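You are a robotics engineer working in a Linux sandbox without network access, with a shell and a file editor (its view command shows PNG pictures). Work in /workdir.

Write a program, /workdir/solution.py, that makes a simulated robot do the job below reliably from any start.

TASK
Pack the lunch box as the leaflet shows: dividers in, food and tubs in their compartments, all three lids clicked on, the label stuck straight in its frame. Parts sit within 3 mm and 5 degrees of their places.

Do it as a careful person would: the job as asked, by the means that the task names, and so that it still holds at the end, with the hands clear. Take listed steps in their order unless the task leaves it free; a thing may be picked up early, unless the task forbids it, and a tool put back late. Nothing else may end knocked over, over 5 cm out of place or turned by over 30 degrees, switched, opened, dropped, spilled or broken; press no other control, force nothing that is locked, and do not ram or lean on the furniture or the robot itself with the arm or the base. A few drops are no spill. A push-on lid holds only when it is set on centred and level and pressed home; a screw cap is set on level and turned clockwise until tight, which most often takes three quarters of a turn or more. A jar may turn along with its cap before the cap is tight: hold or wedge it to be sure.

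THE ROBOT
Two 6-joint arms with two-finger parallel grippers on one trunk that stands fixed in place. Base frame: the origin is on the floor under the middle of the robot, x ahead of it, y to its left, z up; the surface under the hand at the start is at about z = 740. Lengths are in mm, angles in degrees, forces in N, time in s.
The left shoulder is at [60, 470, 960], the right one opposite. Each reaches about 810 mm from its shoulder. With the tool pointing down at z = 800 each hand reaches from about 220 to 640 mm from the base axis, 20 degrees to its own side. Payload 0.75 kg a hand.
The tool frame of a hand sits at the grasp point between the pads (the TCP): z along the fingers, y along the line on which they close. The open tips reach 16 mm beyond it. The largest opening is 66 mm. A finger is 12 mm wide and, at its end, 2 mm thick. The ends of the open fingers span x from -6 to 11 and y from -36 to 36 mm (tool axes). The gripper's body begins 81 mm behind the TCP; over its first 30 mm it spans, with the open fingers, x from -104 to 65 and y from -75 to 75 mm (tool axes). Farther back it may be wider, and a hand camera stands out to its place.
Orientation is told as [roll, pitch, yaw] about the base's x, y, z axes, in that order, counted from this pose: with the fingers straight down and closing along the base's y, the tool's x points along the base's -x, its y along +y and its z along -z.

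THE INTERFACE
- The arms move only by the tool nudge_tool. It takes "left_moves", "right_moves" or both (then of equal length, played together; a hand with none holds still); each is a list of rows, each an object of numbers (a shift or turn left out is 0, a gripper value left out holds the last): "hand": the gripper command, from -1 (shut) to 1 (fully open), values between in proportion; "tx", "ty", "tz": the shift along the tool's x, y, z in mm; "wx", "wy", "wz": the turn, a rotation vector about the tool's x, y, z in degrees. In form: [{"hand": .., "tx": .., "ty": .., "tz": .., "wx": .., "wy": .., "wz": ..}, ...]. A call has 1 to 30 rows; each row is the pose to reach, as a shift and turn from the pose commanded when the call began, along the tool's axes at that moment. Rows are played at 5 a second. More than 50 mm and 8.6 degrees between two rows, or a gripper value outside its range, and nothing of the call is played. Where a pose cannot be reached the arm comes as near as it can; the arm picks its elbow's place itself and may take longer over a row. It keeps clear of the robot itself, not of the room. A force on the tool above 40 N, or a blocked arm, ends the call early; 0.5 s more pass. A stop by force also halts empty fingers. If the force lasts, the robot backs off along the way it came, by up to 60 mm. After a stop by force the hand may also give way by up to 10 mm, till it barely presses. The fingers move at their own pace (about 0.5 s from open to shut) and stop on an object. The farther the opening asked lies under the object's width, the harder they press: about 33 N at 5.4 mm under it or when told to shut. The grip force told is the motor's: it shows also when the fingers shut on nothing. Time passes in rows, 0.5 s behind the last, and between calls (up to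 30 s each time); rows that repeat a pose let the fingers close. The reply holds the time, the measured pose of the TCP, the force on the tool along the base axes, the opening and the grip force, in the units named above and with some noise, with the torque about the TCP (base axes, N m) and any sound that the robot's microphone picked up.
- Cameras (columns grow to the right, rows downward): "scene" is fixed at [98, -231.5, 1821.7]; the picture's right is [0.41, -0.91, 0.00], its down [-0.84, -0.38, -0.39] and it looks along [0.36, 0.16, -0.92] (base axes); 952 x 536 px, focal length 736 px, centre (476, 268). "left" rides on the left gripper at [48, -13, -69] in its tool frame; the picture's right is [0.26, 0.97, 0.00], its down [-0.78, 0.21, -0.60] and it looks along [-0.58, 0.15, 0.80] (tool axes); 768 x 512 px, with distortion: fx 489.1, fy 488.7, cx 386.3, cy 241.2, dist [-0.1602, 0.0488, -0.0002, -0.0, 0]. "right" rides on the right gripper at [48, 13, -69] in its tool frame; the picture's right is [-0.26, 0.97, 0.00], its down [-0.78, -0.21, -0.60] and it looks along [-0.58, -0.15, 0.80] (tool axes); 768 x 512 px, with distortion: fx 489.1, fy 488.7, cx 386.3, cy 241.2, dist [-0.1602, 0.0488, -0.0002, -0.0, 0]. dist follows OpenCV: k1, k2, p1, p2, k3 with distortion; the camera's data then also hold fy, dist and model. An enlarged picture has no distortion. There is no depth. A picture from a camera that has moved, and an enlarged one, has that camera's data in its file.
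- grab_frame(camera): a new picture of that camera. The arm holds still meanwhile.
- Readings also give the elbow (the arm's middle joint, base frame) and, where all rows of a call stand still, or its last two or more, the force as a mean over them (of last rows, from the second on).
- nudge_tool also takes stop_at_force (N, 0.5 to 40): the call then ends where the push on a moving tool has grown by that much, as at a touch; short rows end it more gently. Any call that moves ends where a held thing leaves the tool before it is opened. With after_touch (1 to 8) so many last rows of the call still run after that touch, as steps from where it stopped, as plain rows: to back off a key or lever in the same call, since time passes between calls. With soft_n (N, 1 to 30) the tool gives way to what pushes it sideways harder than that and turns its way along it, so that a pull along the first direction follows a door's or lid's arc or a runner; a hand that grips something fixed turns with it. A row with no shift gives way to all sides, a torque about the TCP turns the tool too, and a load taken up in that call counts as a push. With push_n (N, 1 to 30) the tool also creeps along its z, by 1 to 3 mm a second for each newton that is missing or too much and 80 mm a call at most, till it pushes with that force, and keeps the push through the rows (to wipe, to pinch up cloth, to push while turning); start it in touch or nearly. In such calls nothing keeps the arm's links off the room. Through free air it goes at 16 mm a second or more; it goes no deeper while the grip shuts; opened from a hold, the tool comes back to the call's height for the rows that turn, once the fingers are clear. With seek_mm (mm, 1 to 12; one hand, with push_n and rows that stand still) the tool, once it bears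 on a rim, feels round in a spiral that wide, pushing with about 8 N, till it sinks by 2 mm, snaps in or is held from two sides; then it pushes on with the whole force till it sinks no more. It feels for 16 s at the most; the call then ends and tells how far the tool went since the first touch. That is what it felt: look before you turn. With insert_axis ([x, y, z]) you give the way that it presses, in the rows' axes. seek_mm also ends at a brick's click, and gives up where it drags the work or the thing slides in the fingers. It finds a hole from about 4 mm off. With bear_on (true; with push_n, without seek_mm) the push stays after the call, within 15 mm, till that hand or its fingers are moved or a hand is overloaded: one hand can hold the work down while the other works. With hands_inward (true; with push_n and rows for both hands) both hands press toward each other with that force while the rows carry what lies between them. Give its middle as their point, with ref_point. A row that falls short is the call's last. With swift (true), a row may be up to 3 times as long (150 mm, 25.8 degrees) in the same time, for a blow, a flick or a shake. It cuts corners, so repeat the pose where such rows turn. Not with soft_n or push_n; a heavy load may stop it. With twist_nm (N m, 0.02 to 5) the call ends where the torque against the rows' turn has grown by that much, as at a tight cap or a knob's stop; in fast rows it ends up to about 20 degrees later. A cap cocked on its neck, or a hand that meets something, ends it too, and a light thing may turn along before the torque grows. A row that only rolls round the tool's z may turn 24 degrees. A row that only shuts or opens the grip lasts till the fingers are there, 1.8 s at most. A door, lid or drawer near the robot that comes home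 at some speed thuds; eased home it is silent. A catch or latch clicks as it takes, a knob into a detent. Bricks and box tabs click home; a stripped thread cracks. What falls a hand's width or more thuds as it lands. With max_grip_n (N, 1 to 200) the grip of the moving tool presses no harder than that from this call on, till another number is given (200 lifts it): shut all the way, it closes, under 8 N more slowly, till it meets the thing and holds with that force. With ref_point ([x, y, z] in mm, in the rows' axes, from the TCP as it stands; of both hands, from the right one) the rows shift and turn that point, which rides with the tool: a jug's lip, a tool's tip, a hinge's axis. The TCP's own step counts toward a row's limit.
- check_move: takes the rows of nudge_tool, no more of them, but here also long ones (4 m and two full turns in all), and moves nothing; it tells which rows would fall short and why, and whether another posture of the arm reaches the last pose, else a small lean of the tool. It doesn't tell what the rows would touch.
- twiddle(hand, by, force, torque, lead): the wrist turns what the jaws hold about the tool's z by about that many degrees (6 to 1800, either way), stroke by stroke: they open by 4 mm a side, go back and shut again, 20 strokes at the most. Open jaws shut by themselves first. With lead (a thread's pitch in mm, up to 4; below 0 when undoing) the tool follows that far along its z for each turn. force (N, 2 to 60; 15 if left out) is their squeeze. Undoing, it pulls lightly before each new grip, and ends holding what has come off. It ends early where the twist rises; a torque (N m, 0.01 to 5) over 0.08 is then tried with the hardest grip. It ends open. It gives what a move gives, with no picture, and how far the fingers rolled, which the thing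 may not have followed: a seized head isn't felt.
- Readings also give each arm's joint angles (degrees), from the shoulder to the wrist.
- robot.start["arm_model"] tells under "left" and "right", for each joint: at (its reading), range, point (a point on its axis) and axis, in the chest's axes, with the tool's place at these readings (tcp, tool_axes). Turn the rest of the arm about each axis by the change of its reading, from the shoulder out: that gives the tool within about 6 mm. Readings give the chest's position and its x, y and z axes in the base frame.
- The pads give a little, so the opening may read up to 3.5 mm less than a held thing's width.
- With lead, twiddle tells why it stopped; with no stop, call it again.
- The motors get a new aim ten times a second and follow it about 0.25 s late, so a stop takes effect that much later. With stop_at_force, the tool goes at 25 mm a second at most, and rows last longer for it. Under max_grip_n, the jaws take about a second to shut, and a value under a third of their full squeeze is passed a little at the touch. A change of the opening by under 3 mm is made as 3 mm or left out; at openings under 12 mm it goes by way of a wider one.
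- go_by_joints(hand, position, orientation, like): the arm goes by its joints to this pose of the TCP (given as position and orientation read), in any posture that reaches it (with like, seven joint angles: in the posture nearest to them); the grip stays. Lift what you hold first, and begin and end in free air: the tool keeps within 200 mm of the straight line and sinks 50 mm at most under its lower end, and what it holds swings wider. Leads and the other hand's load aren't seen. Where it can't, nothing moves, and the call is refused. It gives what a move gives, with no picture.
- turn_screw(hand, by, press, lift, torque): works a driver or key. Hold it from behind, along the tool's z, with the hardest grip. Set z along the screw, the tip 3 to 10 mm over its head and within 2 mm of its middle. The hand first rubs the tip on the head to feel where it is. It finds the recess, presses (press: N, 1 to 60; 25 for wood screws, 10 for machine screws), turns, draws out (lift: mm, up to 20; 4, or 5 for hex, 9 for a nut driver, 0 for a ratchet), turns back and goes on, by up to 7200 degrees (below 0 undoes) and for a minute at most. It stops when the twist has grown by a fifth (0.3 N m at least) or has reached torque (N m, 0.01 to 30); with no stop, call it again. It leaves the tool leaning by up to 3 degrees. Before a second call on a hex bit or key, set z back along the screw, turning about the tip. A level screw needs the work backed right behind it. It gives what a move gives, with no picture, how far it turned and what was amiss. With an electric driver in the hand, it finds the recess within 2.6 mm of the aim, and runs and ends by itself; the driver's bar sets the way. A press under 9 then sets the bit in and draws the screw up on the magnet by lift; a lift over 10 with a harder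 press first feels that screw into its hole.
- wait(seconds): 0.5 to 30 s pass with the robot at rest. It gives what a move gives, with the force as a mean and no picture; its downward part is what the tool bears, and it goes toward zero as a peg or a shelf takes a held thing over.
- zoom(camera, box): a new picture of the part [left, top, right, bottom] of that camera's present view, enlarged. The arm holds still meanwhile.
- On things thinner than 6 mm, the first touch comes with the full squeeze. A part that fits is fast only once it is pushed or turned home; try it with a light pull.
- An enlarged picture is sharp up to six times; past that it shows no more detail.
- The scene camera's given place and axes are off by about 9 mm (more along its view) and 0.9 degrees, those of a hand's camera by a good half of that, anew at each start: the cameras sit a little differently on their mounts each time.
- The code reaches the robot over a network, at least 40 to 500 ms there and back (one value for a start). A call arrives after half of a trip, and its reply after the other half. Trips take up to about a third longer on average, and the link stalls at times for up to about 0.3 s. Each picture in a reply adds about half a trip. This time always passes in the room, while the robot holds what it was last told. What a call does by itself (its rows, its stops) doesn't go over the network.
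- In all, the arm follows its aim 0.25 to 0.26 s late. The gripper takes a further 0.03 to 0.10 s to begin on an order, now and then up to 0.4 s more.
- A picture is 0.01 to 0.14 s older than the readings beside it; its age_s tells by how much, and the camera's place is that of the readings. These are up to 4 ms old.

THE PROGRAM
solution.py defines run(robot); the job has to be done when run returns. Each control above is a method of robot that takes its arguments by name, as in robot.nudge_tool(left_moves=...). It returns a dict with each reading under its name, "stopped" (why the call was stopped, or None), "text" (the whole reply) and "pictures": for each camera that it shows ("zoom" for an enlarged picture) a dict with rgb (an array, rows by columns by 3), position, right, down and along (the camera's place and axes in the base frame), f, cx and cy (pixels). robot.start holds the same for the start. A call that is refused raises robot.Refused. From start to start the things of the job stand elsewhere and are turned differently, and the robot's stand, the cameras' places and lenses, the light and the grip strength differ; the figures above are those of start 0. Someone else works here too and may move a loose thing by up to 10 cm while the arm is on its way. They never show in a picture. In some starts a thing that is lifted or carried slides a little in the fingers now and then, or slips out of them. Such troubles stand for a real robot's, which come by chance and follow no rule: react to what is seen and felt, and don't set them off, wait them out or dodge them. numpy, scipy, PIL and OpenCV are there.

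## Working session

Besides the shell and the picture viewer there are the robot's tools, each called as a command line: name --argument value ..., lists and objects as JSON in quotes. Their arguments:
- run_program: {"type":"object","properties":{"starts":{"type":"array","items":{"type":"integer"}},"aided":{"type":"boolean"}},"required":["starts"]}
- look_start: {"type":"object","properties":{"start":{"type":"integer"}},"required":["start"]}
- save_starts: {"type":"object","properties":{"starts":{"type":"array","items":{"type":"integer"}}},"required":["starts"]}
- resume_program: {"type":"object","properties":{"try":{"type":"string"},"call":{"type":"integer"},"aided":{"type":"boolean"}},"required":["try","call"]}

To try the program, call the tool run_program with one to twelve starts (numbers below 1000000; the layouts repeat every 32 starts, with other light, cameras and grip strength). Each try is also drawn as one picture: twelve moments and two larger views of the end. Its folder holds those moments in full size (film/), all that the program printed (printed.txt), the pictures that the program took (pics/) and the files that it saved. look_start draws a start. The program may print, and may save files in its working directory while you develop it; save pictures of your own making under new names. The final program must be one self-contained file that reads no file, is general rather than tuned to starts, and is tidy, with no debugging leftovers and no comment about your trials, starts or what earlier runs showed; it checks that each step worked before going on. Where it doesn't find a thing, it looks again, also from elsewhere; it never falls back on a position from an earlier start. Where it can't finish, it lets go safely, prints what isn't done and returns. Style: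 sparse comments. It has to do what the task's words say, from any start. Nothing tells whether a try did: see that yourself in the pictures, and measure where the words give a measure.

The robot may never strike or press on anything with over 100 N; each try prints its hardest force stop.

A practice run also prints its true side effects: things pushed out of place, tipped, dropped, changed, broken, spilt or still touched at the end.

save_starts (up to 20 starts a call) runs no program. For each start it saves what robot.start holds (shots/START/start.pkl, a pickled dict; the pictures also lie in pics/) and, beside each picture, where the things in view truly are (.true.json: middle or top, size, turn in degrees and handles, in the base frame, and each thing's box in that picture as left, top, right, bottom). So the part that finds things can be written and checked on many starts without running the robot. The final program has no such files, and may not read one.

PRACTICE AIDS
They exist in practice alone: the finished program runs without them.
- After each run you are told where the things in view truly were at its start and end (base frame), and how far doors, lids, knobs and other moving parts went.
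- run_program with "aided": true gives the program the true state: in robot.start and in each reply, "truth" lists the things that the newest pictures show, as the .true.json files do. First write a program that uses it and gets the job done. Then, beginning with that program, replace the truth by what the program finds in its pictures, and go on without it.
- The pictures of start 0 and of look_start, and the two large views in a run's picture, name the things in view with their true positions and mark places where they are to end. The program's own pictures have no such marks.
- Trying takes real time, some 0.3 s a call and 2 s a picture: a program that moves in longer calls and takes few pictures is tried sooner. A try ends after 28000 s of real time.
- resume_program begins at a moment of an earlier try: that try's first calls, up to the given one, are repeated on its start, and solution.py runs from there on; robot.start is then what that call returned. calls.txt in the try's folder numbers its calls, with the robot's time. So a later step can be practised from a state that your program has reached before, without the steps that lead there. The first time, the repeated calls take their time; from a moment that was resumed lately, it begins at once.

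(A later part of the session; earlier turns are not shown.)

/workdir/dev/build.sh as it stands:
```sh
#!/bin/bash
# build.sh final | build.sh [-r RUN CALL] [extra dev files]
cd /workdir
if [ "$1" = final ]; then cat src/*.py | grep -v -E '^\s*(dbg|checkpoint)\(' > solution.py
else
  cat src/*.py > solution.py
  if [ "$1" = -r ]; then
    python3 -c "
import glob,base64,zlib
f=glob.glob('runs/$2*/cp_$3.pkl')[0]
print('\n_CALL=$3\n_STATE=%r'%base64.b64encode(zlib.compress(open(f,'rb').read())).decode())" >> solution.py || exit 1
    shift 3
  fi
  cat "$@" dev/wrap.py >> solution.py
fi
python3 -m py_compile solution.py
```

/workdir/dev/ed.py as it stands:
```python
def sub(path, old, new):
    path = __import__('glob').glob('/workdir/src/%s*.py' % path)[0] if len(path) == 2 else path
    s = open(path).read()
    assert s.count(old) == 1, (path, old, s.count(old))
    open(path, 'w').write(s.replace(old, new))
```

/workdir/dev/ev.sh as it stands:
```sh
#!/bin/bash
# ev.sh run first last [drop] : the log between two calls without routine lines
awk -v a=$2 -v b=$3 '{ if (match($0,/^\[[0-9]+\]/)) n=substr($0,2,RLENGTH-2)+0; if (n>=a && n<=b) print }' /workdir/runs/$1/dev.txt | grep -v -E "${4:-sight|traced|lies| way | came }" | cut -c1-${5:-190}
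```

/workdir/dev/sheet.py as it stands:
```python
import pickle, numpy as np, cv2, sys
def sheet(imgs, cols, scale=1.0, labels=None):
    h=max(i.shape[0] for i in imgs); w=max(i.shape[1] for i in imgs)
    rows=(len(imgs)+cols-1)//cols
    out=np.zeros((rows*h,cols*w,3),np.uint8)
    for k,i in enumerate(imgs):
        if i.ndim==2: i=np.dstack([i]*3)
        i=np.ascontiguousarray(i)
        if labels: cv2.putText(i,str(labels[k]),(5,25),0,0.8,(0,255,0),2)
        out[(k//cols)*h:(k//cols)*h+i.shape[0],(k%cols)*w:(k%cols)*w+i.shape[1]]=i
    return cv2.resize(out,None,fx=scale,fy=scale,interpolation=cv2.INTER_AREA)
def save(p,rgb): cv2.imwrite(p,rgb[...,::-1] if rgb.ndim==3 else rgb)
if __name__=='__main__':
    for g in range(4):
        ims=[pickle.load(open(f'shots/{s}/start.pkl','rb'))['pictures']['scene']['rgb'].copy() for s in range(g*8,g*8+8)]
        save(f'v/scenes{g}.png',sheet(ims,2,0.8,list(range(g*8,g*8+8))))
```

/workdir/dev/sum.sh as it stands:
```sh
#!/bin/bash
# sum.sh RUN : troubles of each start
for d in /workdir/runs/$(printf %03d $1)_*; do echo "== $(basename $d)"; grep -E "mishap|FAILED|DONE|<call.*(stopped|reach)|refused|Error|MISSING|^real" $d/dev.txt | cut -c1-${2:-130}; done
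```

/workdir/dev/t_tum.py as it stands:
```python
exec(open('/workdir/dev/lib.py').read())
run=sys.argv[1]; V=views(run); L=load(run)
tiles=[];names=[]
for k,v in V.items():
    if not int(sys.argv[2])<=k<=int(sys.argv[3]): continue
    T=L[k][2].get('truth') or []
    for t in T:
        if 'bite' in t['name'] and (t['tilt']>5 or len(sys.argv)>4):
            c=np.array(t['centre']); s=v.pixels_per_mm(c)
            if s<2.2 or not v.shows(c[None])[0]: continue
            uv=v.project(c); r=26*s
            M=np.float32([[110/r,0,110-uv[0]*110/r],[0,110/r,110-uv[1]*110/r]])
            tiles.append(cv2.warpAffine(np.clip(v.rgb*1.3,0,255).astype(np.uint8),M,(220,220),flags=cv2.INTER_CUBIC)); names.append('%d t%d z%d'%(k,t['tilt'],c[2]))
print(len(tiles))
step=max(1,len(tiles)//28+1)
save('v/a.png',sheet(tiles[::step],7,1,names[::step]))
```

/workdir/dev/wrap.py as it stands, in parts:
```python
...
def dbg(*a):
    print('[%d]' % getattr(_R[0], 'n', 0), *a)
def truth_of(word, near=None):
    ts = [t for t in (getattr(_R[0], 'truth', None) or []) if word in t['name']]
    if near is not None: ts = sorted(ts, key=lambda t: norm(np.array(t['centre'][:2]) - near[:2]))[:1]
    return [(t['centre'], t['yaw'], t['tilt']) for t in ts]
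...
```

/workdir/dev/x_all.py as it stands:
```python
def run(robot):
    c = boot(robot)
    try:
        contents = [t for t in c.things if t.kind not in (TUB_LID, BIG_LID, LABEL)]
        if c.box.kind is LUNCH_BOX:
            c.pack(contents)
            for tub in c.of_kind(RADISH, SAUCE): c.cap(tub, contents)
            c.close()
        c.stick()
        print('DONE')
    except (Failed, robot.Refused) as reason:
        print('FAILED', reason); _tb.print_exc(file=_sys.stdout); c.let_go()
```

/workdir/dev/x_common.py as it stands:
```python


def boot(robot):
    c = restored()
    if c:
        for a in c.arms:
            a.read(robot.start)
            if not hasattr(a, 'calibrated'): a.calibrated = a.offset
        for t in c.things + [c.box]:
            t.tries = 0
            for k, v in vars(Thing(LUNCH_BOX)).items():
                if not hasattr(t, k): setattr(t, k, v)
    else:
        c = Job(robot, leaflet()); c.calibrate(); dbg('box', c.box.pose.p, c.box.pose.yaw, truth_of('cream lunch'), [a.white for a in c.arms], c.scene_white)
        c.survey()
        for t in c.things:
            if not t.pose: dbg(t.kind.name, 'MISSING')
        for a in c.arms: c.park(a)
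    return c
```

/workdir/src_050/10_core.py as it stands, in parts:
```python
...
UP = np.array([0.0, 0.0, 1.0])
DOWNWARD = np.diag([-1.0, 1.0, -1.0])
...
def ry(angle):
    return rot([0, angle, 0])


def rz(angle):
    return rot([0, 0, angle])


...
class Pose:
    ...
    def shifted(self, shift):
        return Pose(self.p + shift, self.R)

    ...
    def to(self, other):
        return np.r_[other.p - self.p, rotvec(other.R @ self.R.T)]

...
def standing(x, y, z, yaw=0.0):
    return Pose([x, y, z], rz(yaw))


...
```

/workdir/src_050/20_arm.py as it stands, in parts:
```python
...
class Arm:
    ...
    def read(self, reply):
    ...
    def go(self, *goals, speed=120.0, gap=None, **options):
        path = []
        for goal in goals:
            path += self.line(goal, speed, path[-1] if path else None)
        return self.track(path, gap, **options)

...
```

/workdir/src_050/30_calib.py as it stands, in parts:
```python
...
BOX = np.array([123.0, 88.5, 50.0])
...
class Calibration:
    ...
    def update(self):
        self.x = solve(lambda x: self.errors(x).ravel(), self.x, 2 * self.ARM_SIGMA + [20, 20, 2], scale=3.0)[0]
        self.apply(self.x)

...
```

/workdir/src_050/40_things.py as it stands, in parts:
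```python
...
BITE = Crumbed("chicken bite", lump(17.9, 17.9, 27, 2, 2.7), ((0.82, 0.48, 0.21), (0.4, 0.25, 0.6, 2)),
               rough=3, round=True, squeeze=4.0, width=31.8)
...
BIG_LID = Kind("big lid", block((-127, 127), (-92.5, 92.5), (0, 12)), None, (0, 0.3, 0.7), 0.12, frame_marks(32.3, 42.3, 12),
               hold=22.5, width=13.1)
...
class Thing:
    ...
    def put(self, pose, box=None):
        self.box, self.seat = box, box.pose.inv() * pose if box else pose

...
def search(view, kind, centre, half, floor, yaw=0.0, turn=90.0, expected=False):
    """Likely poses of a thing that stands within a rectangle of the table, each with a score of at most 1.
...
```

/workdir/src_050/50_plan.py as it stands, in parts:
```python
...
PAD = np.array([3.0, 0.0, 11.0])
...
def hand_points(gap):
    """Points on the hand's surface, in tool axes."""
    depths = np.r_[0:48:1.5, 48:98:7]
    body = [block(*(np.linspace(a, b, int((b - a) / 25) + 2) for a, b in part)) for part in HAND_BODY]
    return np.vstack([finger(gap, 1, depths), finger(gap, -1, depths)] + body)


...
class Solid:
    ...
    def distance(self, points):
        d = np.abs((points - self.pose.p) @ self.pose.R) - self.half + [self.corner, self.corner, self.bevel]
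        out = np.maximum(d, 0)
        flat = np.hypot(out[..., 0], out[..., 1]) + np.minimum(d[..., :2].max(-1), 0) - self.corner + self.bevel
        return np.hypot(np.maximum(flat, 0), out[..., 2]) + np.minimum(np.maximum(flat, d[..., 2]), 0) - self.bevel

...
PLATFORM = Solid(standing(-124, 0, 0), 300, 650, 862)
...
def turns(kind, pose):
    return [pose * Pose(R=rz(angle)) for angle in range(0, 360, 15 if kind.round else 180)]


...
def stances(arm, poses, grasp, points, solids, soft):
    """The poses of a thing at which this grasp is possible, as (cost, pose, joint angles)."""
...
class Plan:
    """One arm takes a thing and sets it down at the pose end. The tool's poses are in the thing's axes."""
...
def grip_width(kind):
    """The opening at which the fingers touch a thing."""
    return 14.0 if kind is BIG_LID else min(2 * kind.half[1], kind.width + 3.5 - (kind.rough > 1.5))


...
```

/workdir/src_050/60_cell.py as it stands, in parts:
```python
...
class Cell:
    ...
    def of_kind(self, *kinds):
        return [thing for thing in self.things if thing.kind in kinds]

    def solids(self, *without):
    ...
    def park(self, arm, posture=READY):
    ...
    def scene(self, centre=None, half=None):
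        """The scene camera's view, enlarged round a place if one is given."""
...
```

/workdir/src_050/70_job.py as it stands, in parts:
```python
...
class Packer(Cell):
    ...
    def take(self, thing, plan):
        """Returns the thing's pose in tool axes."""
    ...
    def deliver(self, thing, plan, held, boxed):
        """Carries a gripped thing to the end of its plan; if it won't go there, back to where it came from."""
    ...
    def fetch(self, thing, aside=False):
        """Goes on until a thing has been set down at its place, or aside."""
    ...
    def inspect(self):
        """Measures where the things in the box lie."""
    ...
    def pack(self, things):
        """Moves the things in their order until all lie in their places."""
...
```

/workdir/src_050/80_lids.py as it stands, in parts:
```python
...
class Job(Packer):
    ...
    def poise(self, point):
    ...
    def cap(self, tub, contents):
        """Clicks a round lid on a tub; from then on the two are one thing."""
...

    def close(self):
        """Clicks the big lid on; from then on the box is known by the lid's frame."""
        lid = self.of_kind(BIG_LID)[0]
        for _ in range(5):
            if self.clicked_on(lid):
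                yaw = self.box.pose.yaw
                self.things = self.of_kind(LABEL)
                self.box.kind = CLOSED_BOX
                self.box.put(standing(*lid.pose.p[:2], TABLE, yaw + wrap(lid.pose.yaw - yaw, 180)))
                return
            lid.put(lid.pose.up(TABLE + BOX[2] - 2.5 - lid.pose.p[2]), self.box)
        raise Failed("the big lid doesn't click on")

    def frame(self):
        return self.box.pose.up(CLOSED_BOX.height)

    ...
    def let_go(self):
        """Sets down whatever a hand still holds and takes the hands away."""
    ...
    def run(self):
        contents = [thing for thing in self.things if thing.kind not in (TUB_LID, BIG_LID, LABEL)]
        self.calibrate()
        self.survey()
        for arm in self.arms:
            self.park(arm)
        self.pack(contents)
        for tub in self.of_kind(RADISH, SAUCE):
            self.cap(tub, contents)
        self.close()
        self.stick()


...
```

```bash
cd /workdir && sed -n 58,100p dev/lib.py
```

```text
    f=glob.glob(rundir(n)+'/pics/%03d_*.png'%call)[0]; p=json.load(open(f[:-3]+'json')) if os.path.exists(f[:-3]+'json') else {}
    return f
def views(n):
    L=load(n); f=open(rundir(n)+'/views.pkl','rb'); out={}; src=open(rundir(n)+'/solution.py').read()
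    first=int(src.split('\n_CALL=')[1].split()[0]) if '\n_CALL=' in src else 0
    class Lazy(dict):
        def __getitem__(s,k):
            c,p,R,h,w=dict.__getitem__(s,k); r=L[c-first][2]; v=View(rgb(list(r['pictures'].values())[0]),Pose(p,R),w)
            v.hidden=np.unpackbits(h)[:v.hidden.size].reshape(v.hidden.shape).astype(bool); v.truth=r.get('truth'); v.name=list(r['pictures'])[0]+str(L[c-first][1].get('camera')); return v
    out=Lazy()
    while True:
        try: e=pickle.load(f); out[e[0]]=e
        except EOFError: return out
def state(n,call,robot=None):
    class U(pickle.Unpickler):
        def persistent_load(s,i): return robot if i in('robot','reply') else globals()[i[2:]] if i[0]=='g' else np.zeros(eval(i[2:]),np.uint8)
    return U(open(rundir(n)+'/cp_%d.pkl'%call,'rb')).load()
def overlay(v,items=(),dim=True):
    im=np.clip(v.rgb,0,255).astype(np.uint8)
    if dim: im[cv2.morphologyEx(v.hidden.view(np.uint8),cv2.MORPH_GRADIENT,np.ones((2,2)))>0]=(0,120,255)
    for k,P in items: draw(v,P(k.outline(P,v.pose.p)[0]),im=im,r=0.8)
    return im
def edgeview(v,k,P,mm=3,crop=None,scale=1):
    """outline (green) and found edges (red)"""
    sc=v.pixels_per_mm(P.p); img=cv2.GaussianBlur(k.image(v.rgb,v.brightness),(0,0),max(0.5,0.2*k.rough*sc))
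    o=placed(P,k.outline(P,v.pose.p)); ok,uv,nrm,vis=v.edges(img,o,max(2,round(mm*sc)),0.3/max(1,0.25*k.rough*sc))
    pu=v.project(o[0]); lo=np.maximum(pu.min(0)-20,0).astype(int); hi=np.minimum(pu.max(0)+20,v.size).astype(int)
    im=overlay(v)[lo[1]:hi[1],lo[0]:hi[0]]; scale=crop/max(im.shape[:2]) if crop else scale
    im=cv2.resize(im,None,fx=scale,fy=scale,interpolation=cv2.INTER_CUBIC)
    for pts,col in ((pu,(0,255,0)),(uv[ok],(0,0,255))):
        for u in pts: cv2.circle(im,tuple(np.round(((u-lo+0.5)*scale-0.5)*16).astype(int).tolist()),20,col,-1,cv2.LINE_AA,4)
    return im
def before(n,call):
    cps=sorted(int(f.split('_')[-1][:-4]) for f in glob.glob(rundir(n)+'/cp_*.pkl')); return max(c for c in cps if c<=call)
```

```bash
cd /workdir && sed -i 's/^for k,v in V.items():/for k in list(V):/; s/^    T=L\[k\]\[2\].get(.truth.) or \[\]/    v=V[k]; T=v.truth or []/' dev/t_tum.py && python3 dev/t_tum.py 051_start13 348 1045
```

```text
11
```

View /workdir/v/a.png

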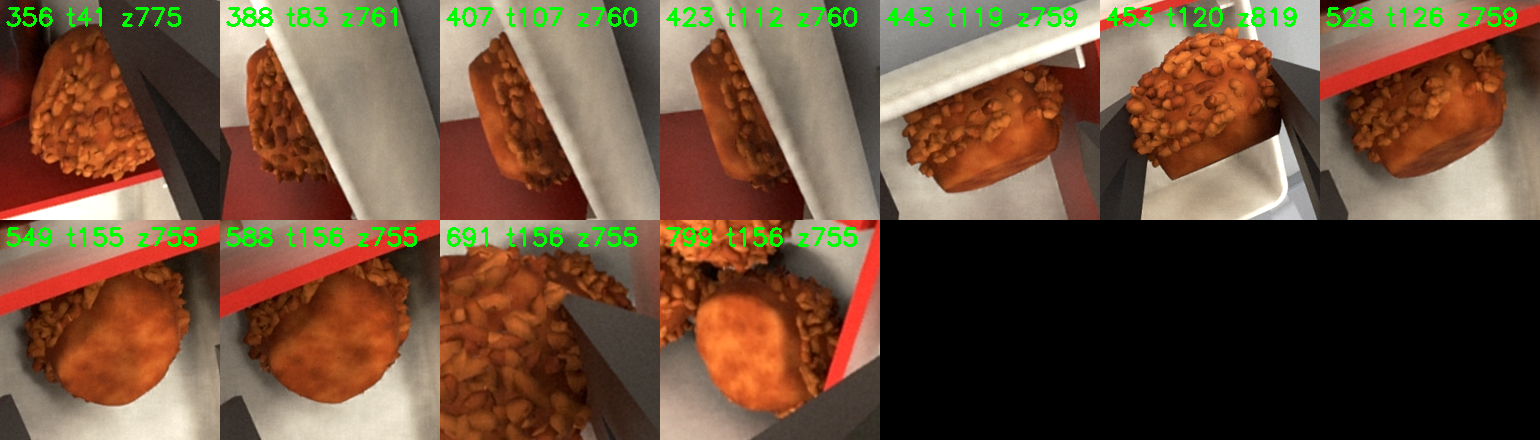

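```bash
cd /workdir && cat > dev/t_slips2.py <<'E'
import glob,re,os
rows=[]
for d in sorted(glob.glob('/workdir/runs/04[1-5]*_*')+glob.glob('/workdir/runs/051*_*')):
    if not os.path.exists(d+'/dev.txt'): continue
    cur=None;n=0
    for l in open(d+'/dev.txt'):
        m=re.match(r'\[(\d+)\] ([a-z ]+) (left|right) (boxed|relay) cost (\S+) lean (\d+)',l)
        if m: cur=dict(run=os.path.basename(d),call=m[1],kind=m[2],how=m[4],lean=int(m[6]),slip=0,grip=None,inh=None); rows.append(cur)
        elif cur and ' grip ' in l: cur['grip']=l.split('grip')[1].strip()
        elif cur and 'in hand' in l: cur['inh']=l.split('in hand')[1].split(']')[0]
        elif cur and ('left the tool' in l or 'slipped out' in l): cur['slip']=1
import collections
c=collections.Counter((r['kind'],r['slip']) for r in rows if r['grip'])
for k in sorted({r['kind'] for r in rows}): print(k,c[k,0],c[k,1])
for r in rows:
    if r['slip']: print(r['run'],r['call'],r['kind'],r['how'],r['lean'],r['grip'])
import numpy as np
W=np.array([[float(re.search(r'width (\S+)',r['grip'])[1]),float(re.search(r'force (\S+)',r['grip'])[1]),r['lean']] for r in rows if r['kind']=='chicken bite' and r['grip'] and not r['slip']])
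print(np.percentile(W,[5,25,50,75,95],axis=0))
E
python3 dev/t_slips2.py
```

```text
big lid 54 1
chicken bite 315 14
closed tub 29 0
croquette 105 3
long divider 58 1
radish tub 100 0
rib 114 1
rice roll 130 0
sauce tub 101 0
short divider 113 0
tub lid 161 0
041_start18 242 chicken bite boxed 23 [ 0.72  0.73  0.67  0.45 -0.1   0.16] width 30.0 force 4.4
041_start21 223 chicken bite boxed 23 [-2.19  2.7   0.59  0.08 -0.66  0.42] width 31.2 force 2.0
041_start46 162 croquette boxed 0 [ 0.89  0.74  2.57 -0.01 -0.54  0.19] width 42.6 force 3.2
042_start12 226 chicken bite boxed 25 [ 0.75  1.91  2.33  0.06  0.11 -0.08] width 29.3 force 6.6
042_start26 243 chicken bite boxed 23 [ 1.88  2.    2.63 -0.12 -0.67 -0.2 ] width 30.8 force 3.7
042_start26 645 big lid boxed 0 [ 0.38  0.21  0.14  0.11 -0.16 -0.13] width 13.2 force 33.8
042_start37 136 croquette relay 20 [-1.1   2.82 -2.83  0.53  0.21 -0.06] width 43.2 force 4.0
042_start37 259 chicken bite boxed 25 [-0.36 -2.04 -1.59 -0.18  0.2   0.28] width 30.7 force 4.0
042_start37 277 chicken bite boxed 25 [-0.42 -2.3  -0.99 -0.43 -0.01 -0.33] width 29.0 force 4.6
042_start46 332 chicken bite boxed 0 [ 1.74  3.98  6.39  0.61 -0.37 -0.14] width 32.7 force 2.8
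045_start0 66 long divider boxed 26 [ 3.46  1.25  6.97  0.42 -0.68  0.12] width 3.6 force 32.8
045_start19 504 chicken bite relay 0 [ 1.   -0.5   1.04 -0.27 -0.09 -0.21] width 29.5 force 3.7
051_start0 235 rib relay 0 [ 2.04  0.3  -0.2   0.06 -0.52  0.34] width 36.1 force 5.4
051_start10 247 chicken bite boxed 20 [ 1.57 -0.57 -0.39 -0.31 -0.11 -0.11] width 31.7 force 4.3
051_start10 346 chicken bite boxed 10 [ 0.71  0.52 -0.39  0.17 -0.    0.19] width 30.8 force 3.1
051_start13 339 chicken bite boxed 24 [ 0.24 -0.33 -1.01 -0.67  0.23 -0.16] width 32.9 force 9.2
051_start13 385 chicken bite boxed 21 [ 0.38 -1.51 -1.81 -0.2   0.13 -0.02] width 34.0 force 4.5
051_start13 404 chicken bite boxed 23 [ 0.08 -1.23 -0.94 -0.08 -0.06 -0.08] width 30.6 force 2.8
051_start13 420 chicken bite boxed 23 [ 1.45 -3.21  0.27 -0.68  0.08  0.07] width 29.4 force 5.6
051_start25 191 croquette boxed 0 [-1.57 -0.91 -2.56 -0.04  0.22  0.05] width 41.9 force 1.8
[[29.6   0.41  0.  ]
 [30.5   3.05  0.  ]
 [31.5   4.   12.  ]
 [33.    4.7  23.  ]
 [33.83  5.63 24.3 ]]
```

```bash
cd /workdir && cat dev/ed.py && python3 - <<'E'
exec(open('dev/ed.py').read())
sub('80','''    def close(self):
        """Clicks the big lid on; from then on the box is known by the lid's frame."""
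        lid = self.of_kind(BIG_LID)[0]
''','''    def make_room(self, contents):
        """Draws the box by its far wall off the robot's platform, if the big lid would meet that."""
        for _ in range(3):
            lack = 13 - PLATFORM.distance(self.box.pose(BIG_LID.hull)).min()
            if lack < 0:
                return
            side = max(np.r_[np.eye(3)[:2], -np.eye(3)[:2]], key=lambda way: self.box.pose.R[0] @ way)
            arm, tool = self.poise(self.box.pose(side * (BOX - 17) + [0, 20 * side[0], BOX[2] - 8]))
            outward = self.box.pose.R @ side
            arm.go(tool, tool.shifted(outward * (lack + 19)), speed=15, free=False)
            dbg("   drawn", lack, tool.to(arm.pose), arm.force)
            arm.go(arm.pose.shifted(-6 * outward), speed=15)
            self.park(arm)
            self.inspect()
            self.pack(contents)

    def close(self):
        """Clicks the big lid on; from then on the box is known by the lid's frame."""
        lid = self.of_kind(BIG_LID)[0]
''')
sub('80','''            self.cap(tub, contents)
        self.close()
''','''            self.cap(tub, contents)
        self.make_room(contents)
        self.close()
''')
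open('src/50_plan.py','a').write('''

def rolling_plan(arms, kind, start, angle, solids, soft):
    """Rolls a round thing on its spot about its y, by as much of an angle as a hand can."""
    best, gap = None, grip_width(kind) + 16
    points = np.vstack([hand_points(gap), hand_points(grip_width(kind))])
    for arm, flip in itertools.product(arms, (0, 180)):
        def options(poses, pitches, height):
            for pitch in pitches:
                grasp = Pose(UP * height, ry(pitch) @ rz(flip) @ DOWNWARD) * Pose(-PAD)
                for cost, pose, q in stances(arm, poses, grasp, points, solids, soft):
                    yield cost + (pitch / 30) ** 2, pitch, grasp, pose, q

        for first, last in itertools.product(options([start], range(-50, 1, 10), kind.hold),
                                             options(turns(kind, start), range(0, 51, 10), kind.half[0])):
            cost = first[0] + last[0] + np.abs(first[4] - last[4]).max() / 60 + 0.6 * abs(angle - last[1] + first[1])
            if last[1] - first[1] > 40 and (not best or cost < best.cost):
                best = Plan(cost, arm, first[2], last[2], last[3], gap)
    return best
''')
E
sed -i 's/            c.close()/            c.make_room(contents); c.close()/' dev/x_all.py
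cat > dev/x_tum.py <<'E'


def run(robot):
    c = boot(robot)
    rng = np.random.default_rng(int(abs(c.home[0]) * 100))
    for bite in c.of_kind(BITE)[:2]:
        try:
            c.fetch(bite, aside=True)
            way = rng.uniform(0, 360)
            for k in range(4):
                c.update(bite)
                c.scene(bite.pose.p, 30); dbg('LOOK', bite.pose.p, truth_of('bite', bite.pose.p))
                if k == 3: break
                bite.put(standing(*bite.pose.p, way))
                plan = rolling_plan(c.arms, BITE, bite.pose, 100, c.solids(bite), c.leaflet)
                dbg('ROLL', plan and (plan.cost, plan.arm.side, 180 - plan.taking.tilt, 180 - plan.hanging.tilt, way, plan.end.yaw))
                if not plan: way += 90; continue
                held = c.take(bite, plan); way = plan.end.yaw
                c.deliver(bite, plan, held, False); c.park(plan.arm)
        except Failed as e:
            dbg('mishap', e); _tb.print_exc(file=_sys.stdout); c.let_go()
    print('DONE')
E
dev/build.sh -r 051_start13 1043 dev/x_common.py dev/x_all.py; grep -n "c.pack(contents)" -A3 dev/x_all.py; grep -E "^ *1043|^1043" runs/051_start13/calls.txt | head -2
```

```text
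def sub(path, old, new):
    path = __import__('glob').glob('/workdir/src/%s*.py' % path)[0] if len(path) == 2 else path
    s = open(path).read()
    assert s.count(old) == 1, (path, old, s.count(old))
    open(path, 'w').write(s.replace(old, new))
8:            c.pack(contents)
9-            for tub in c.of_kind(RADISH, SAUCE): c.cap(tub, contents)
10-            c.make_room(contents); c.close()
11-        c.stick()
1043 1961.5 s zoom
```

resume_program --try "runs/051_start13" --call 1043 --aided true

```text
start 13: the program ran to its end; ended at 2126 s after 87 calls; force stops 0; side effects: none; picture: runs/052_start13/film.png
truly, at the start (base frame, mm): cream lunch box middle [301.0, -120.0, 765.0], turned -101.0 degrees; long divider middle [571.0, -221.0, 766.0], turned -101.0 degrees; short divider middle [502.0, -207.0, 766.0], turned -101.0 degrees; short divider middle [536.0, -214.0, 766.0], turned -101.0 degrees; small croquette middle [306.0, 319.0, 759.0], turned -83.0 degrees; glazed rib middle [318.0, 220.0, 758.0], turned -83.0 degrees; rice roll slice middle [329.0, 126.0, 755.0], turned -83.0 degrees; rice roll slice middle [254.0, 117.0, 755.0], turned -83.0 degrees; chicken bite middle [228.0, 314.0, 758.0], turned -83.0 degrees; chicken bite middle [236.0, 248.0, 758.0], turned -83.0 degrees; chicken bite middle [244.0, 181.0, 758.0], turned -83.0 degrees; radish tub middle [540.0, 58.0, 755.0], turned -78.0 degrees; sauce tub middle [656.0, 165.0, 755.0], turned 135.0 degrees; lunch box label middle [529.0, -416.0, 815.0], turned -112.0 degrees; round tub lid middle [443.0, 373.0, 745.0], turned 81.0 degrees; round tub lid middle [494.0, 222.0, 745.0], turned -2.0 degrees
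truly, at the end (base frame, mm): cream lunch box middle [307.0, -122.0, 765.0], turned -102.0 degrees; long divider middle [307.0, -122.0, 764.0], turned -102.0 degrees; short divider middle [299.0, -161.0, 764.0], turned 168.0 degrees; short divider middle [316.0, -82.0, 764.0], turned -12.0 degrees; small croquette middle [366.0, -53.0, 759.0], turned -100.0 degrees; glazed rib middle [349.0, -131.0, 758.0], turned -102.0 degrees; rice roll slice middle [301.0, -40.0, 755.0], turned -93.0 degrees; rice roll slice middle [262.0, -31.0, 755.0], turned -130.0 degrees; chicken bite middle [346.0, -233.0, 758.0], turned -48.0 degrees; chicken bite middle [314.0, -207.0, 758.0], turned -122.0 degrees; chicken bite middle [355.0, -196.0, 755.0], turned -63.0 degrees; radish tub middle [265.0, -113.0, 759.0], turned 4.0 degrees; sauce tub middle [247.0, -191.0, 759.0], turned -132.0 degrees; lunch box label middle [307.0, -122.0, 793.0], turned -102.0 degrees; round tub lid middle [247.0, -191.0, 773.0], turned 155.0 degrees; round tub lid middle [265.0, -113.0, 773.0], turned -43.0 degrees
```

```bash
cd /workdir && dev/ev.sh 052_start13 1043 1100 "sight|traced| way | came |lower|trim" 170 | head -60; dev/sum.sh 52; python3 dev/score.py 52; dev/build.sh dev/x_common.py dev/x_tum.py
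```

```text
[1049]    drawn 18.446432568343425 [28.63 -6.26 -0.62 -0.19  0.57  0.45] [-7.7 -5.   3.9]
[1054]    lies long divider 0.90 0 0 [-0.22  0.04] ('true', array([0., 0., 0.]), 0, 0)
[1054]    lies short divider 0.89 0 0 [0.08 0.42] ('true', array([-0.8, -0.3,  0. ]), 0, 0)
[1054]    lies short divider 0.91 0 0 [-0.05 -0.28] ('true', array([ 0. , -0.9,  0. ]), 0, 0)
[1054]    lies croquette True [-0.02 -0.27] 1.8 ('true', array([-0.5,  0.5,  0.8]), 2, 0)
[1054]    lies rib True [-0.04 -0.35] 0.7 ('true', array([ 0.3, -0. , -0.4]), 0, 0)
[1054]    lies chicken bite True [1.2  1.14] 15.0 ('true', array([ 0.7,  0.4, -2.5]), 39, 156)
[1054]    lies chicken bite True [0.6  0.66] -45.0 ('true', array([0.5, 0.3, 0.5]), 55, 0)
[1054]    lies chicken bite True [1.51 0.08] 60.0 ('true', array([1.1, 0.1, 0.5]), -19, 0)
[1054]    lies rice roll True [ 0.93 -0.78] 60.0 ('true', array([ 0.3, -0.6,  0. ]), -28, 0)
[1054]    lies rice roll True [ 1.46 -0.75] -90.0 ('true', array([ 1.1, -0.6,  0. ]), 10, 0)
[1054]    lies closed tub True [ 0.42 -0.9 ] 60.0 ('true', array([-0.1, -0.9, 11.5]), 59, 0)
[1054]    lies closed tub True [ 0.06 -1.19] 0.0 ('true', array([-0.2, -1.7, 11.5]), 77, 0)
== checkpoint 1054 t 1982.5
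[1055] big lid right boxed cost 3.6 lean 0 [ 309.68 -120.62  781.5 ] [ -3.83  15.94 134.57  -2.01  31.27   1.45] [ 49.    18.66 116.24  -2.08  46.74  59.52]
[1057]    spot [-0.32  1.08  0.  ]
[1061]    grip [0.   0.97 1.3  0.15 0.21 0.37] width 13.1 force 33.2
[1065]    in hand [ 0.06 -0.03 -1.91  0.59 -0.34  0.08] fit 1.00 vis 0.47 [ 312.03 -121.84  825.75] -101.1 1.1 [([310.0, -123.0, 765.0], -102.0, 0)]
[1071]       hook [ 1.84  1.89  0.54  0.14 -0.37 -0.07] [1.1 0.1 1.5] [([310.0, -123.0, 765.0], -102.0, 0)]
[1072]       hook [ 2.75  1.96  0.96  0.34 -0.31 -0.31] [ 5.4  4.1 -3.9] [([310.0, -123.0, 765.0], -102.0, 0)]
[1073]       hook [ 2.88  2.06 -0.03  0.14 -0.17 -0.4 ] [ 5.   5.5 -3.8] [([310.0, -123.0, 765.0], -102.0, 0)]
[1074]       hook [ 3.34  3.01  4.21  0.39 -0.51 -0.03] [3.1 2.1 0. ] [([310.0, -123.0, 765.0], -102.0, 0)]
[1078]    lid lies True [-1.52  1.5  -0.    0.   -0.   -0.06] 
[1083]       press 0 [ 0.93  0.27  1.21  0.05 -0.2  -0.02] [-0.6 -0.9  6.5]
[1084]       press 5 [ 0.92  0.37  1.21  0.05 -0.19 -0.02] [ 0.3 -0.2 11. ]
[1085]       press 10 [ 0.83  0.17  1.11  0.05 -0.2  -0.02] [-0.4  0.3 15.4]
[1086]       press 15 [ 0.75  0.05  1.13  0.22 -0.31 -0.03] [-1.3 -0.9 20.3]
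[1087]       press 20 [ 0.74 -0.04  1.02  0.13 -0.25 -0.02] [ 0.3  0.6 24.1]
   <call 1088 t=2045.3> None ['heard: snap']
[1088]       press 25 [ 0.75  0.14  0.43  0.21 -0.31 -0.03] [ 1.6  1.1 26.9]
== checkpoint 1091 t 2052.8
[1093] label plan (np.float64(1.0290839639836393), 0) (25, 70)
[1098]    label [-4.78  1.26  1.99 -0.1  -0.21 -0.1 ] fit 0.98 vis 0.79 [([529.0, -416.0, 815.0], -112.0, 0)]
== 052_start13
DONE
real 191 s, cpu 12 s, sim 2125.4
052_start13 landings 1 15 ['bite 1.6(1.4,0.8) a0 t156 z755', 'label 0.0(0.0,0.0) a0 t0 z793']
```

run_program --starts '[13,3,7,20]' --aided true

```text
start 13: the program ran to its end; ended at 595 s after 282 calls; force stops 0; side effects: none; picture: runs/053_start13/film.png
truly, at the start (base frame, mm): cream lunch box middle [301.0, -120.0, 765.0], turned -101.0 degrees; long divider middle [571.0, -221.0, 766.0], turned -101.0 degrees; short divider middle [502.0, -207.0, 766.0], turned -101.0 degrees; short divider middle [536.0, -214.0, 766.0], turned -101.0 degrees; small croquette middle [306.0, 319.0, 759.0], turned -83.0 degrees; glazed rib middle [318.0, 220.0, 758.0], turned -83.0 degrees; rice roll slice middle [329.0, 126.0, 755.0], turned -83.0 degrees; rice roll slice middle [254.0, 117.0, 755.0], turned -83.0 degrees; chicken bite middle [228.0, 314.0, 758.0], turned -83.0 degrees; chicken bite middle [236.0, 248.0, 758.0], turned -83.0 degrees; chicken bite middle [244.0, 181.0, 758.0], turned -83.0 degrees; radish tub middle [540.0, 58.0, 755.0], turned -78.0 degrees; sauce tub middle [656.0, 165.0, 755.0], turned 135.0 degrees; lunch box label middle [529.0, -416.0, 815.0], turned -112.0 degrees; round tub lid middle [443.0, 373.0, 745.0], turned 81.0 degrees; round tub lid middle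 [494.0, 222.0, 745.0], turned -2.0 degrees
truly, at the end (base frame, mm): cream lunch box middle [301.0, -120.0, 765.0], turned -101.0 degrees; long divider middle [571.0, -221.0, 766.0], turned -101.0 degrees; short divider middle [502.0, -207.0, 766.0], turned -101.0 degrees; short divider middle [536.0, -214.0, 766.0], turned -101.0 degrees; small croquette middle [327.0, 297.0, 759.0], turned -83.0 degrees; glazed rib middle [339.0, 197.0, 758.0], turned -83.0 degrees; rice roll slice middle [342.0, 100.0, 755.0], turned -83.0 degrees; rice roll slice middle [275.0, 94.0, 755.0], turned -84.0 degrees; chicken bite middle [322.0, 37.0, 751.0], turned 141.0 degrees; chicken bite middle [257.0, 225.0, 758.0], turned -83.0 degrees; chicken bite middle [380.0, 39.0, 751.0], turned -48.0 degrees; radish tub middle [540.0, 58.0, 755.0], turned -78.0 degrees; sauce tub middle [656.0, 165.0, 755.0], turned 135.0 degrees; lunch box label middle [529.0, -416.0, 815.0], turned -112.0 degrees; round tub lid middle [443.0, 373.0, 745.0], turned 81.0 degrees; round tub lid middle [503.0, 218.0, 745.0], turned -1.0 degrees

start 3: the program ran to its end; ended at 428 s after 203 calls; force stops 0; side effects: none; picture: runs/053_start3/film.png
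truly, at the start (base frame, mm): cream lunch box middle [380.0, -140.0, 765.0], turned -99.0 degrees; long divider middle [607.0, -226.0, 766.0], turned -88.0 degrees; short divider middle [537.0, -228.0, 766.0], turned -88.0 degrees; short divider middle [572.0, -227.0, 766.0], turned -88.0 degrees; small croquette middle [359.0, 273.0, 759.0], turned -92.0 degrees; glazed rib middle [357.0, 174.0, 758.0], turned -92.0 degrees; rice roll slice middle [353.0, 78.0, 755.0], turned -92.0 degrees; rice roll slice middle [277.0, 81.0, 755.0], turned -92.0 degrees; chicken bite middle [282.0, 280.0, 758.0], turned -92.0 degrees; chicken bite middle [280.0, 213.0, 758.0], turned -92.0 degrees; chicken bite middle [278.0, 146.0, 758.0], turned -92.0 degrees; radish tub middle [505.0, 194.0, 755.0], turned -68.0 degrees; sauce tub middle [561.0, 46.0, 755.0], turned 173.0 degrees; lunch box label middle [540.0, -425.0, 815.0], turned -112.0 degrees; round tub lid middle [528.0, 312.0, 745.0], turned -113.0 degrees; round tub lid middle [672.0, 137.0, 745.0], turned -16.0 degrees
truly, at the end (base frame, mm): cream lunch box middle [380.0, -140.0, 765.0], turned -99.0 degrees; long divider middle [607.0, -226.0, 766.0], turned -88.0 degrees; short divider middle [537.0, -228.0, 766.0], turned -88.0 degrees; short divider middle [572.0, -227.0, 766.0], turned -88.0 degrees; small croquette middle [359.0, 273.0, 759.0], turned -92.0 degrees; glazed rib middle [357.0, 174.0, 758.0], turned -92.0 degrees; rice roll slice middle [353.0, 78.0, 755.0], turned -92.0 degrees; rice roll slice middle [277.0, 81.0, 755.0], turned -92.0 degrees; chicken bite middle [458.0, 67.0, 755.0], turned -81.0 degrees; chicken bite middle [280.0, 213.0, 758.0], turned -92.0 degrees; chicken bite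 middle [252.0, -69.0, 758.0], turned 86.0 degrees; radish tub middle [505.0, 194.0, 755.0], turned -68.0 degrees; sauce tub middle [561.0, 46.0, 755.0], turned 173.0 degrees; lunch box label middle [540.0, -425.0, 815.0], turned -112.0 degrees; round tub lid middle [528.0, 312.0, 745.0], turned -113.0 degrees; round tub lid middle [672.0, 137.0, 745.0], turned -16.0 degrees

start 7: the program ran to its end; ended at 328 s after 140 calls; force stops 0; side effects: none; picture: runs/053_start7/film.png
truly, at the start (base frame, mm): cream lunch box middle [362.0, -85.0, 765.0], turned -103.0 degrees; long divider middle [627.0, -139.0, 766.0], turned -77.0 degrees; short divider middle [559.0, -156.0, 766.0], turned -77.0 degrees; short divider middle [593.0, -148.0, 766.0], turned -77.0 degrees; small croquette middle [349.0, 328.0, 759.0], turned -90.0 degrees; glazed rib middle [350.0, 228.0, 758.0], turned -90.0 degrees; rice roll slice middle [350.0, 133.0, 755.0], turned -90.0 degrees; rice roll slice middle [274.0, 132.0, 755.0], turned -90.0 degrees; chicken bite middle [271.0, 332.0, 758.0], turned -90.0 degrees; chicken bite middle [271.0, 265.0, 758.0], turned -90.0 degrees; chicken bite middle [272.0, 198.0, 758.0], turned -90.0 degrees; radish tub middle [543.0, 24.0, 755.0], turned 165.0 degrees; sauce tub middle [470.0, 97.0, 755.0], turned 90.0 degrees; lunch box label middle [596.0, -443.0, 815.0], turned -76.0 degrees; round tub lid middle [610.0, 113.0, 745.0], turned 3.0 degrees; round tub lid middle [680.0, 216.0, 745.0], turned 85.0 degrees
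truly, at the end (base frame, mm): cream lunch box middle [379.0, -130.0, 765.0], turned -103.0 degrees; long divider middle [627.0, -139.0, 766.0], turned -77.0 degrees; short divider middle [559.0, -156.0, 766.0], turned -77.0 degrees; short divider middle [593.0, -148.0, 766.0], turned -77.0 degrees; small croquette middle [349.0, 328.0, 759.0], turned -90.0 degrees; glazed rib middle [350.0, 228.0, 758.0], turned -90.0 degrees; rice roll slice middle [350.0, 133.0, 755.0], turned -90.0 degrees; rice roll slice middle [274.0, 132.0, 755.0], turned -90.0 degrees; chicken bite middle [258.0, 18.0, 756.0], turned -87.0 degrees; chicken bite middle [238.0, -57.0, 754.0], turned -118.0 degrees; chicken bite middle [272.0, 198.0, 758.0], turned -90.0 degrees; radish tub middle [543.0, 24.0, 755.0], turned 165.0 degrees; sauce tub middle [470.0, 97.0, 755.0], turned 90.0 degrees; lunch box label middle [596.0, -443.0, 815.0], turned -76.0 degrees; round tub lid middle [610.0, 113.0, 745.0], turned 3.0 degrees; round tub lid middle [680.0, 216.0, 745.0], turned 85.0 degrees

start 20: the program ran to its end; ended at 367 s after 134 calls; force stops 0; side effects: none; picture: runs/053_start20/film.png
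truly, at the start (base frame, mm): cream lunch box middle [344.0, -178.0, 765.0], turned -100.0 degrees; long divider middle [591.0, -179.0, 766.0], turned -82.0 degrees; short divider middle [521.0, -189.0, 766.0], turned -82.0 degrees; short divider middle [556.0, -184.0, 766.0], turned -82.0 degrees; small croquette middle [355.0, 248.0, 759.0], turned -82.0 degrees; glazed rib middle [369.0, 149.0, 758.0], turned -82.0 degrees; rice roll slice middle [382.0, 55.0, 755.0], turned -82.0 degrees; rice roll slice middle [307.0, 44.0, 755.0], turned -82.0 degrees; chicken bite middle [277.0, 242.0, 758.0], turned -82.0 degrees; chicken bite middle [287.0, 175.0, 758.0], turned -82.0 degrees; chicken bite middle [296.0, 109.0, 758.0], turned -82.0 degrees; radish tub middle [510.0, -39.0, 755.0], turned 23.0 degrees; sauce tub middle [555.0, 74.0, 755.0], turned -92.0 degrees; lunch box label middle [505.0, -399.0, 815.0], turned -82.0 degrees; round tub lid middle [660.0, 151.0, 745.0], turned -148.0 degrees; round tub lid middle [493.0, 201.0, 745.0], turned -170.0 degrees
truly, at the end (base frame, mm): cream lunch box middle [344.0, -178.0, 765.0], turned -100.0 degrees; long divider middle [591.0, -179.0, 766.0], turned -82.0 degrees; short divider middle [521.0, -189.0, 766.0], turned -82.0 degrees; short divider middle [556.0, -184.0, 766.0], turned -82.0 degrees; small croquette middle [362.0, 240.0, 759.0], turned -82.0 degrees; glazed rib middle [375.0, 142.0, 758.0], turned -82.0 degrees; rice roll slice middle [388.0, 47.0, 755.0], turned -82.0 degrees; rice roll slice middle [313.0, 37.0, 755.0], turned -83.0 degrees; chicken bite middle [234.0, -64.0, 754.0], turned -111.0 degrees; chicken bite middle [293.0, 168.0, 758.0], turned -82.0 degrees; chicken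 bite middle [376.0, -25.0, 755.0], turned -67.0 degrees; radish tub middle [510.0, -39.0, 755.0], turned 23.0 degrees; sauce tub middle [555.0, 74.0, 755.0], turned -92.0 degrees; lunch box label middle [505.0, -399.0, 815.0], turned -82.0 degrees; round tub lid middle [660.0, 151.0, 745.0], turned -148.0 degrees; round tub lid middle [493.0, 201.0, 745.0], turned -170.0 degrees
```

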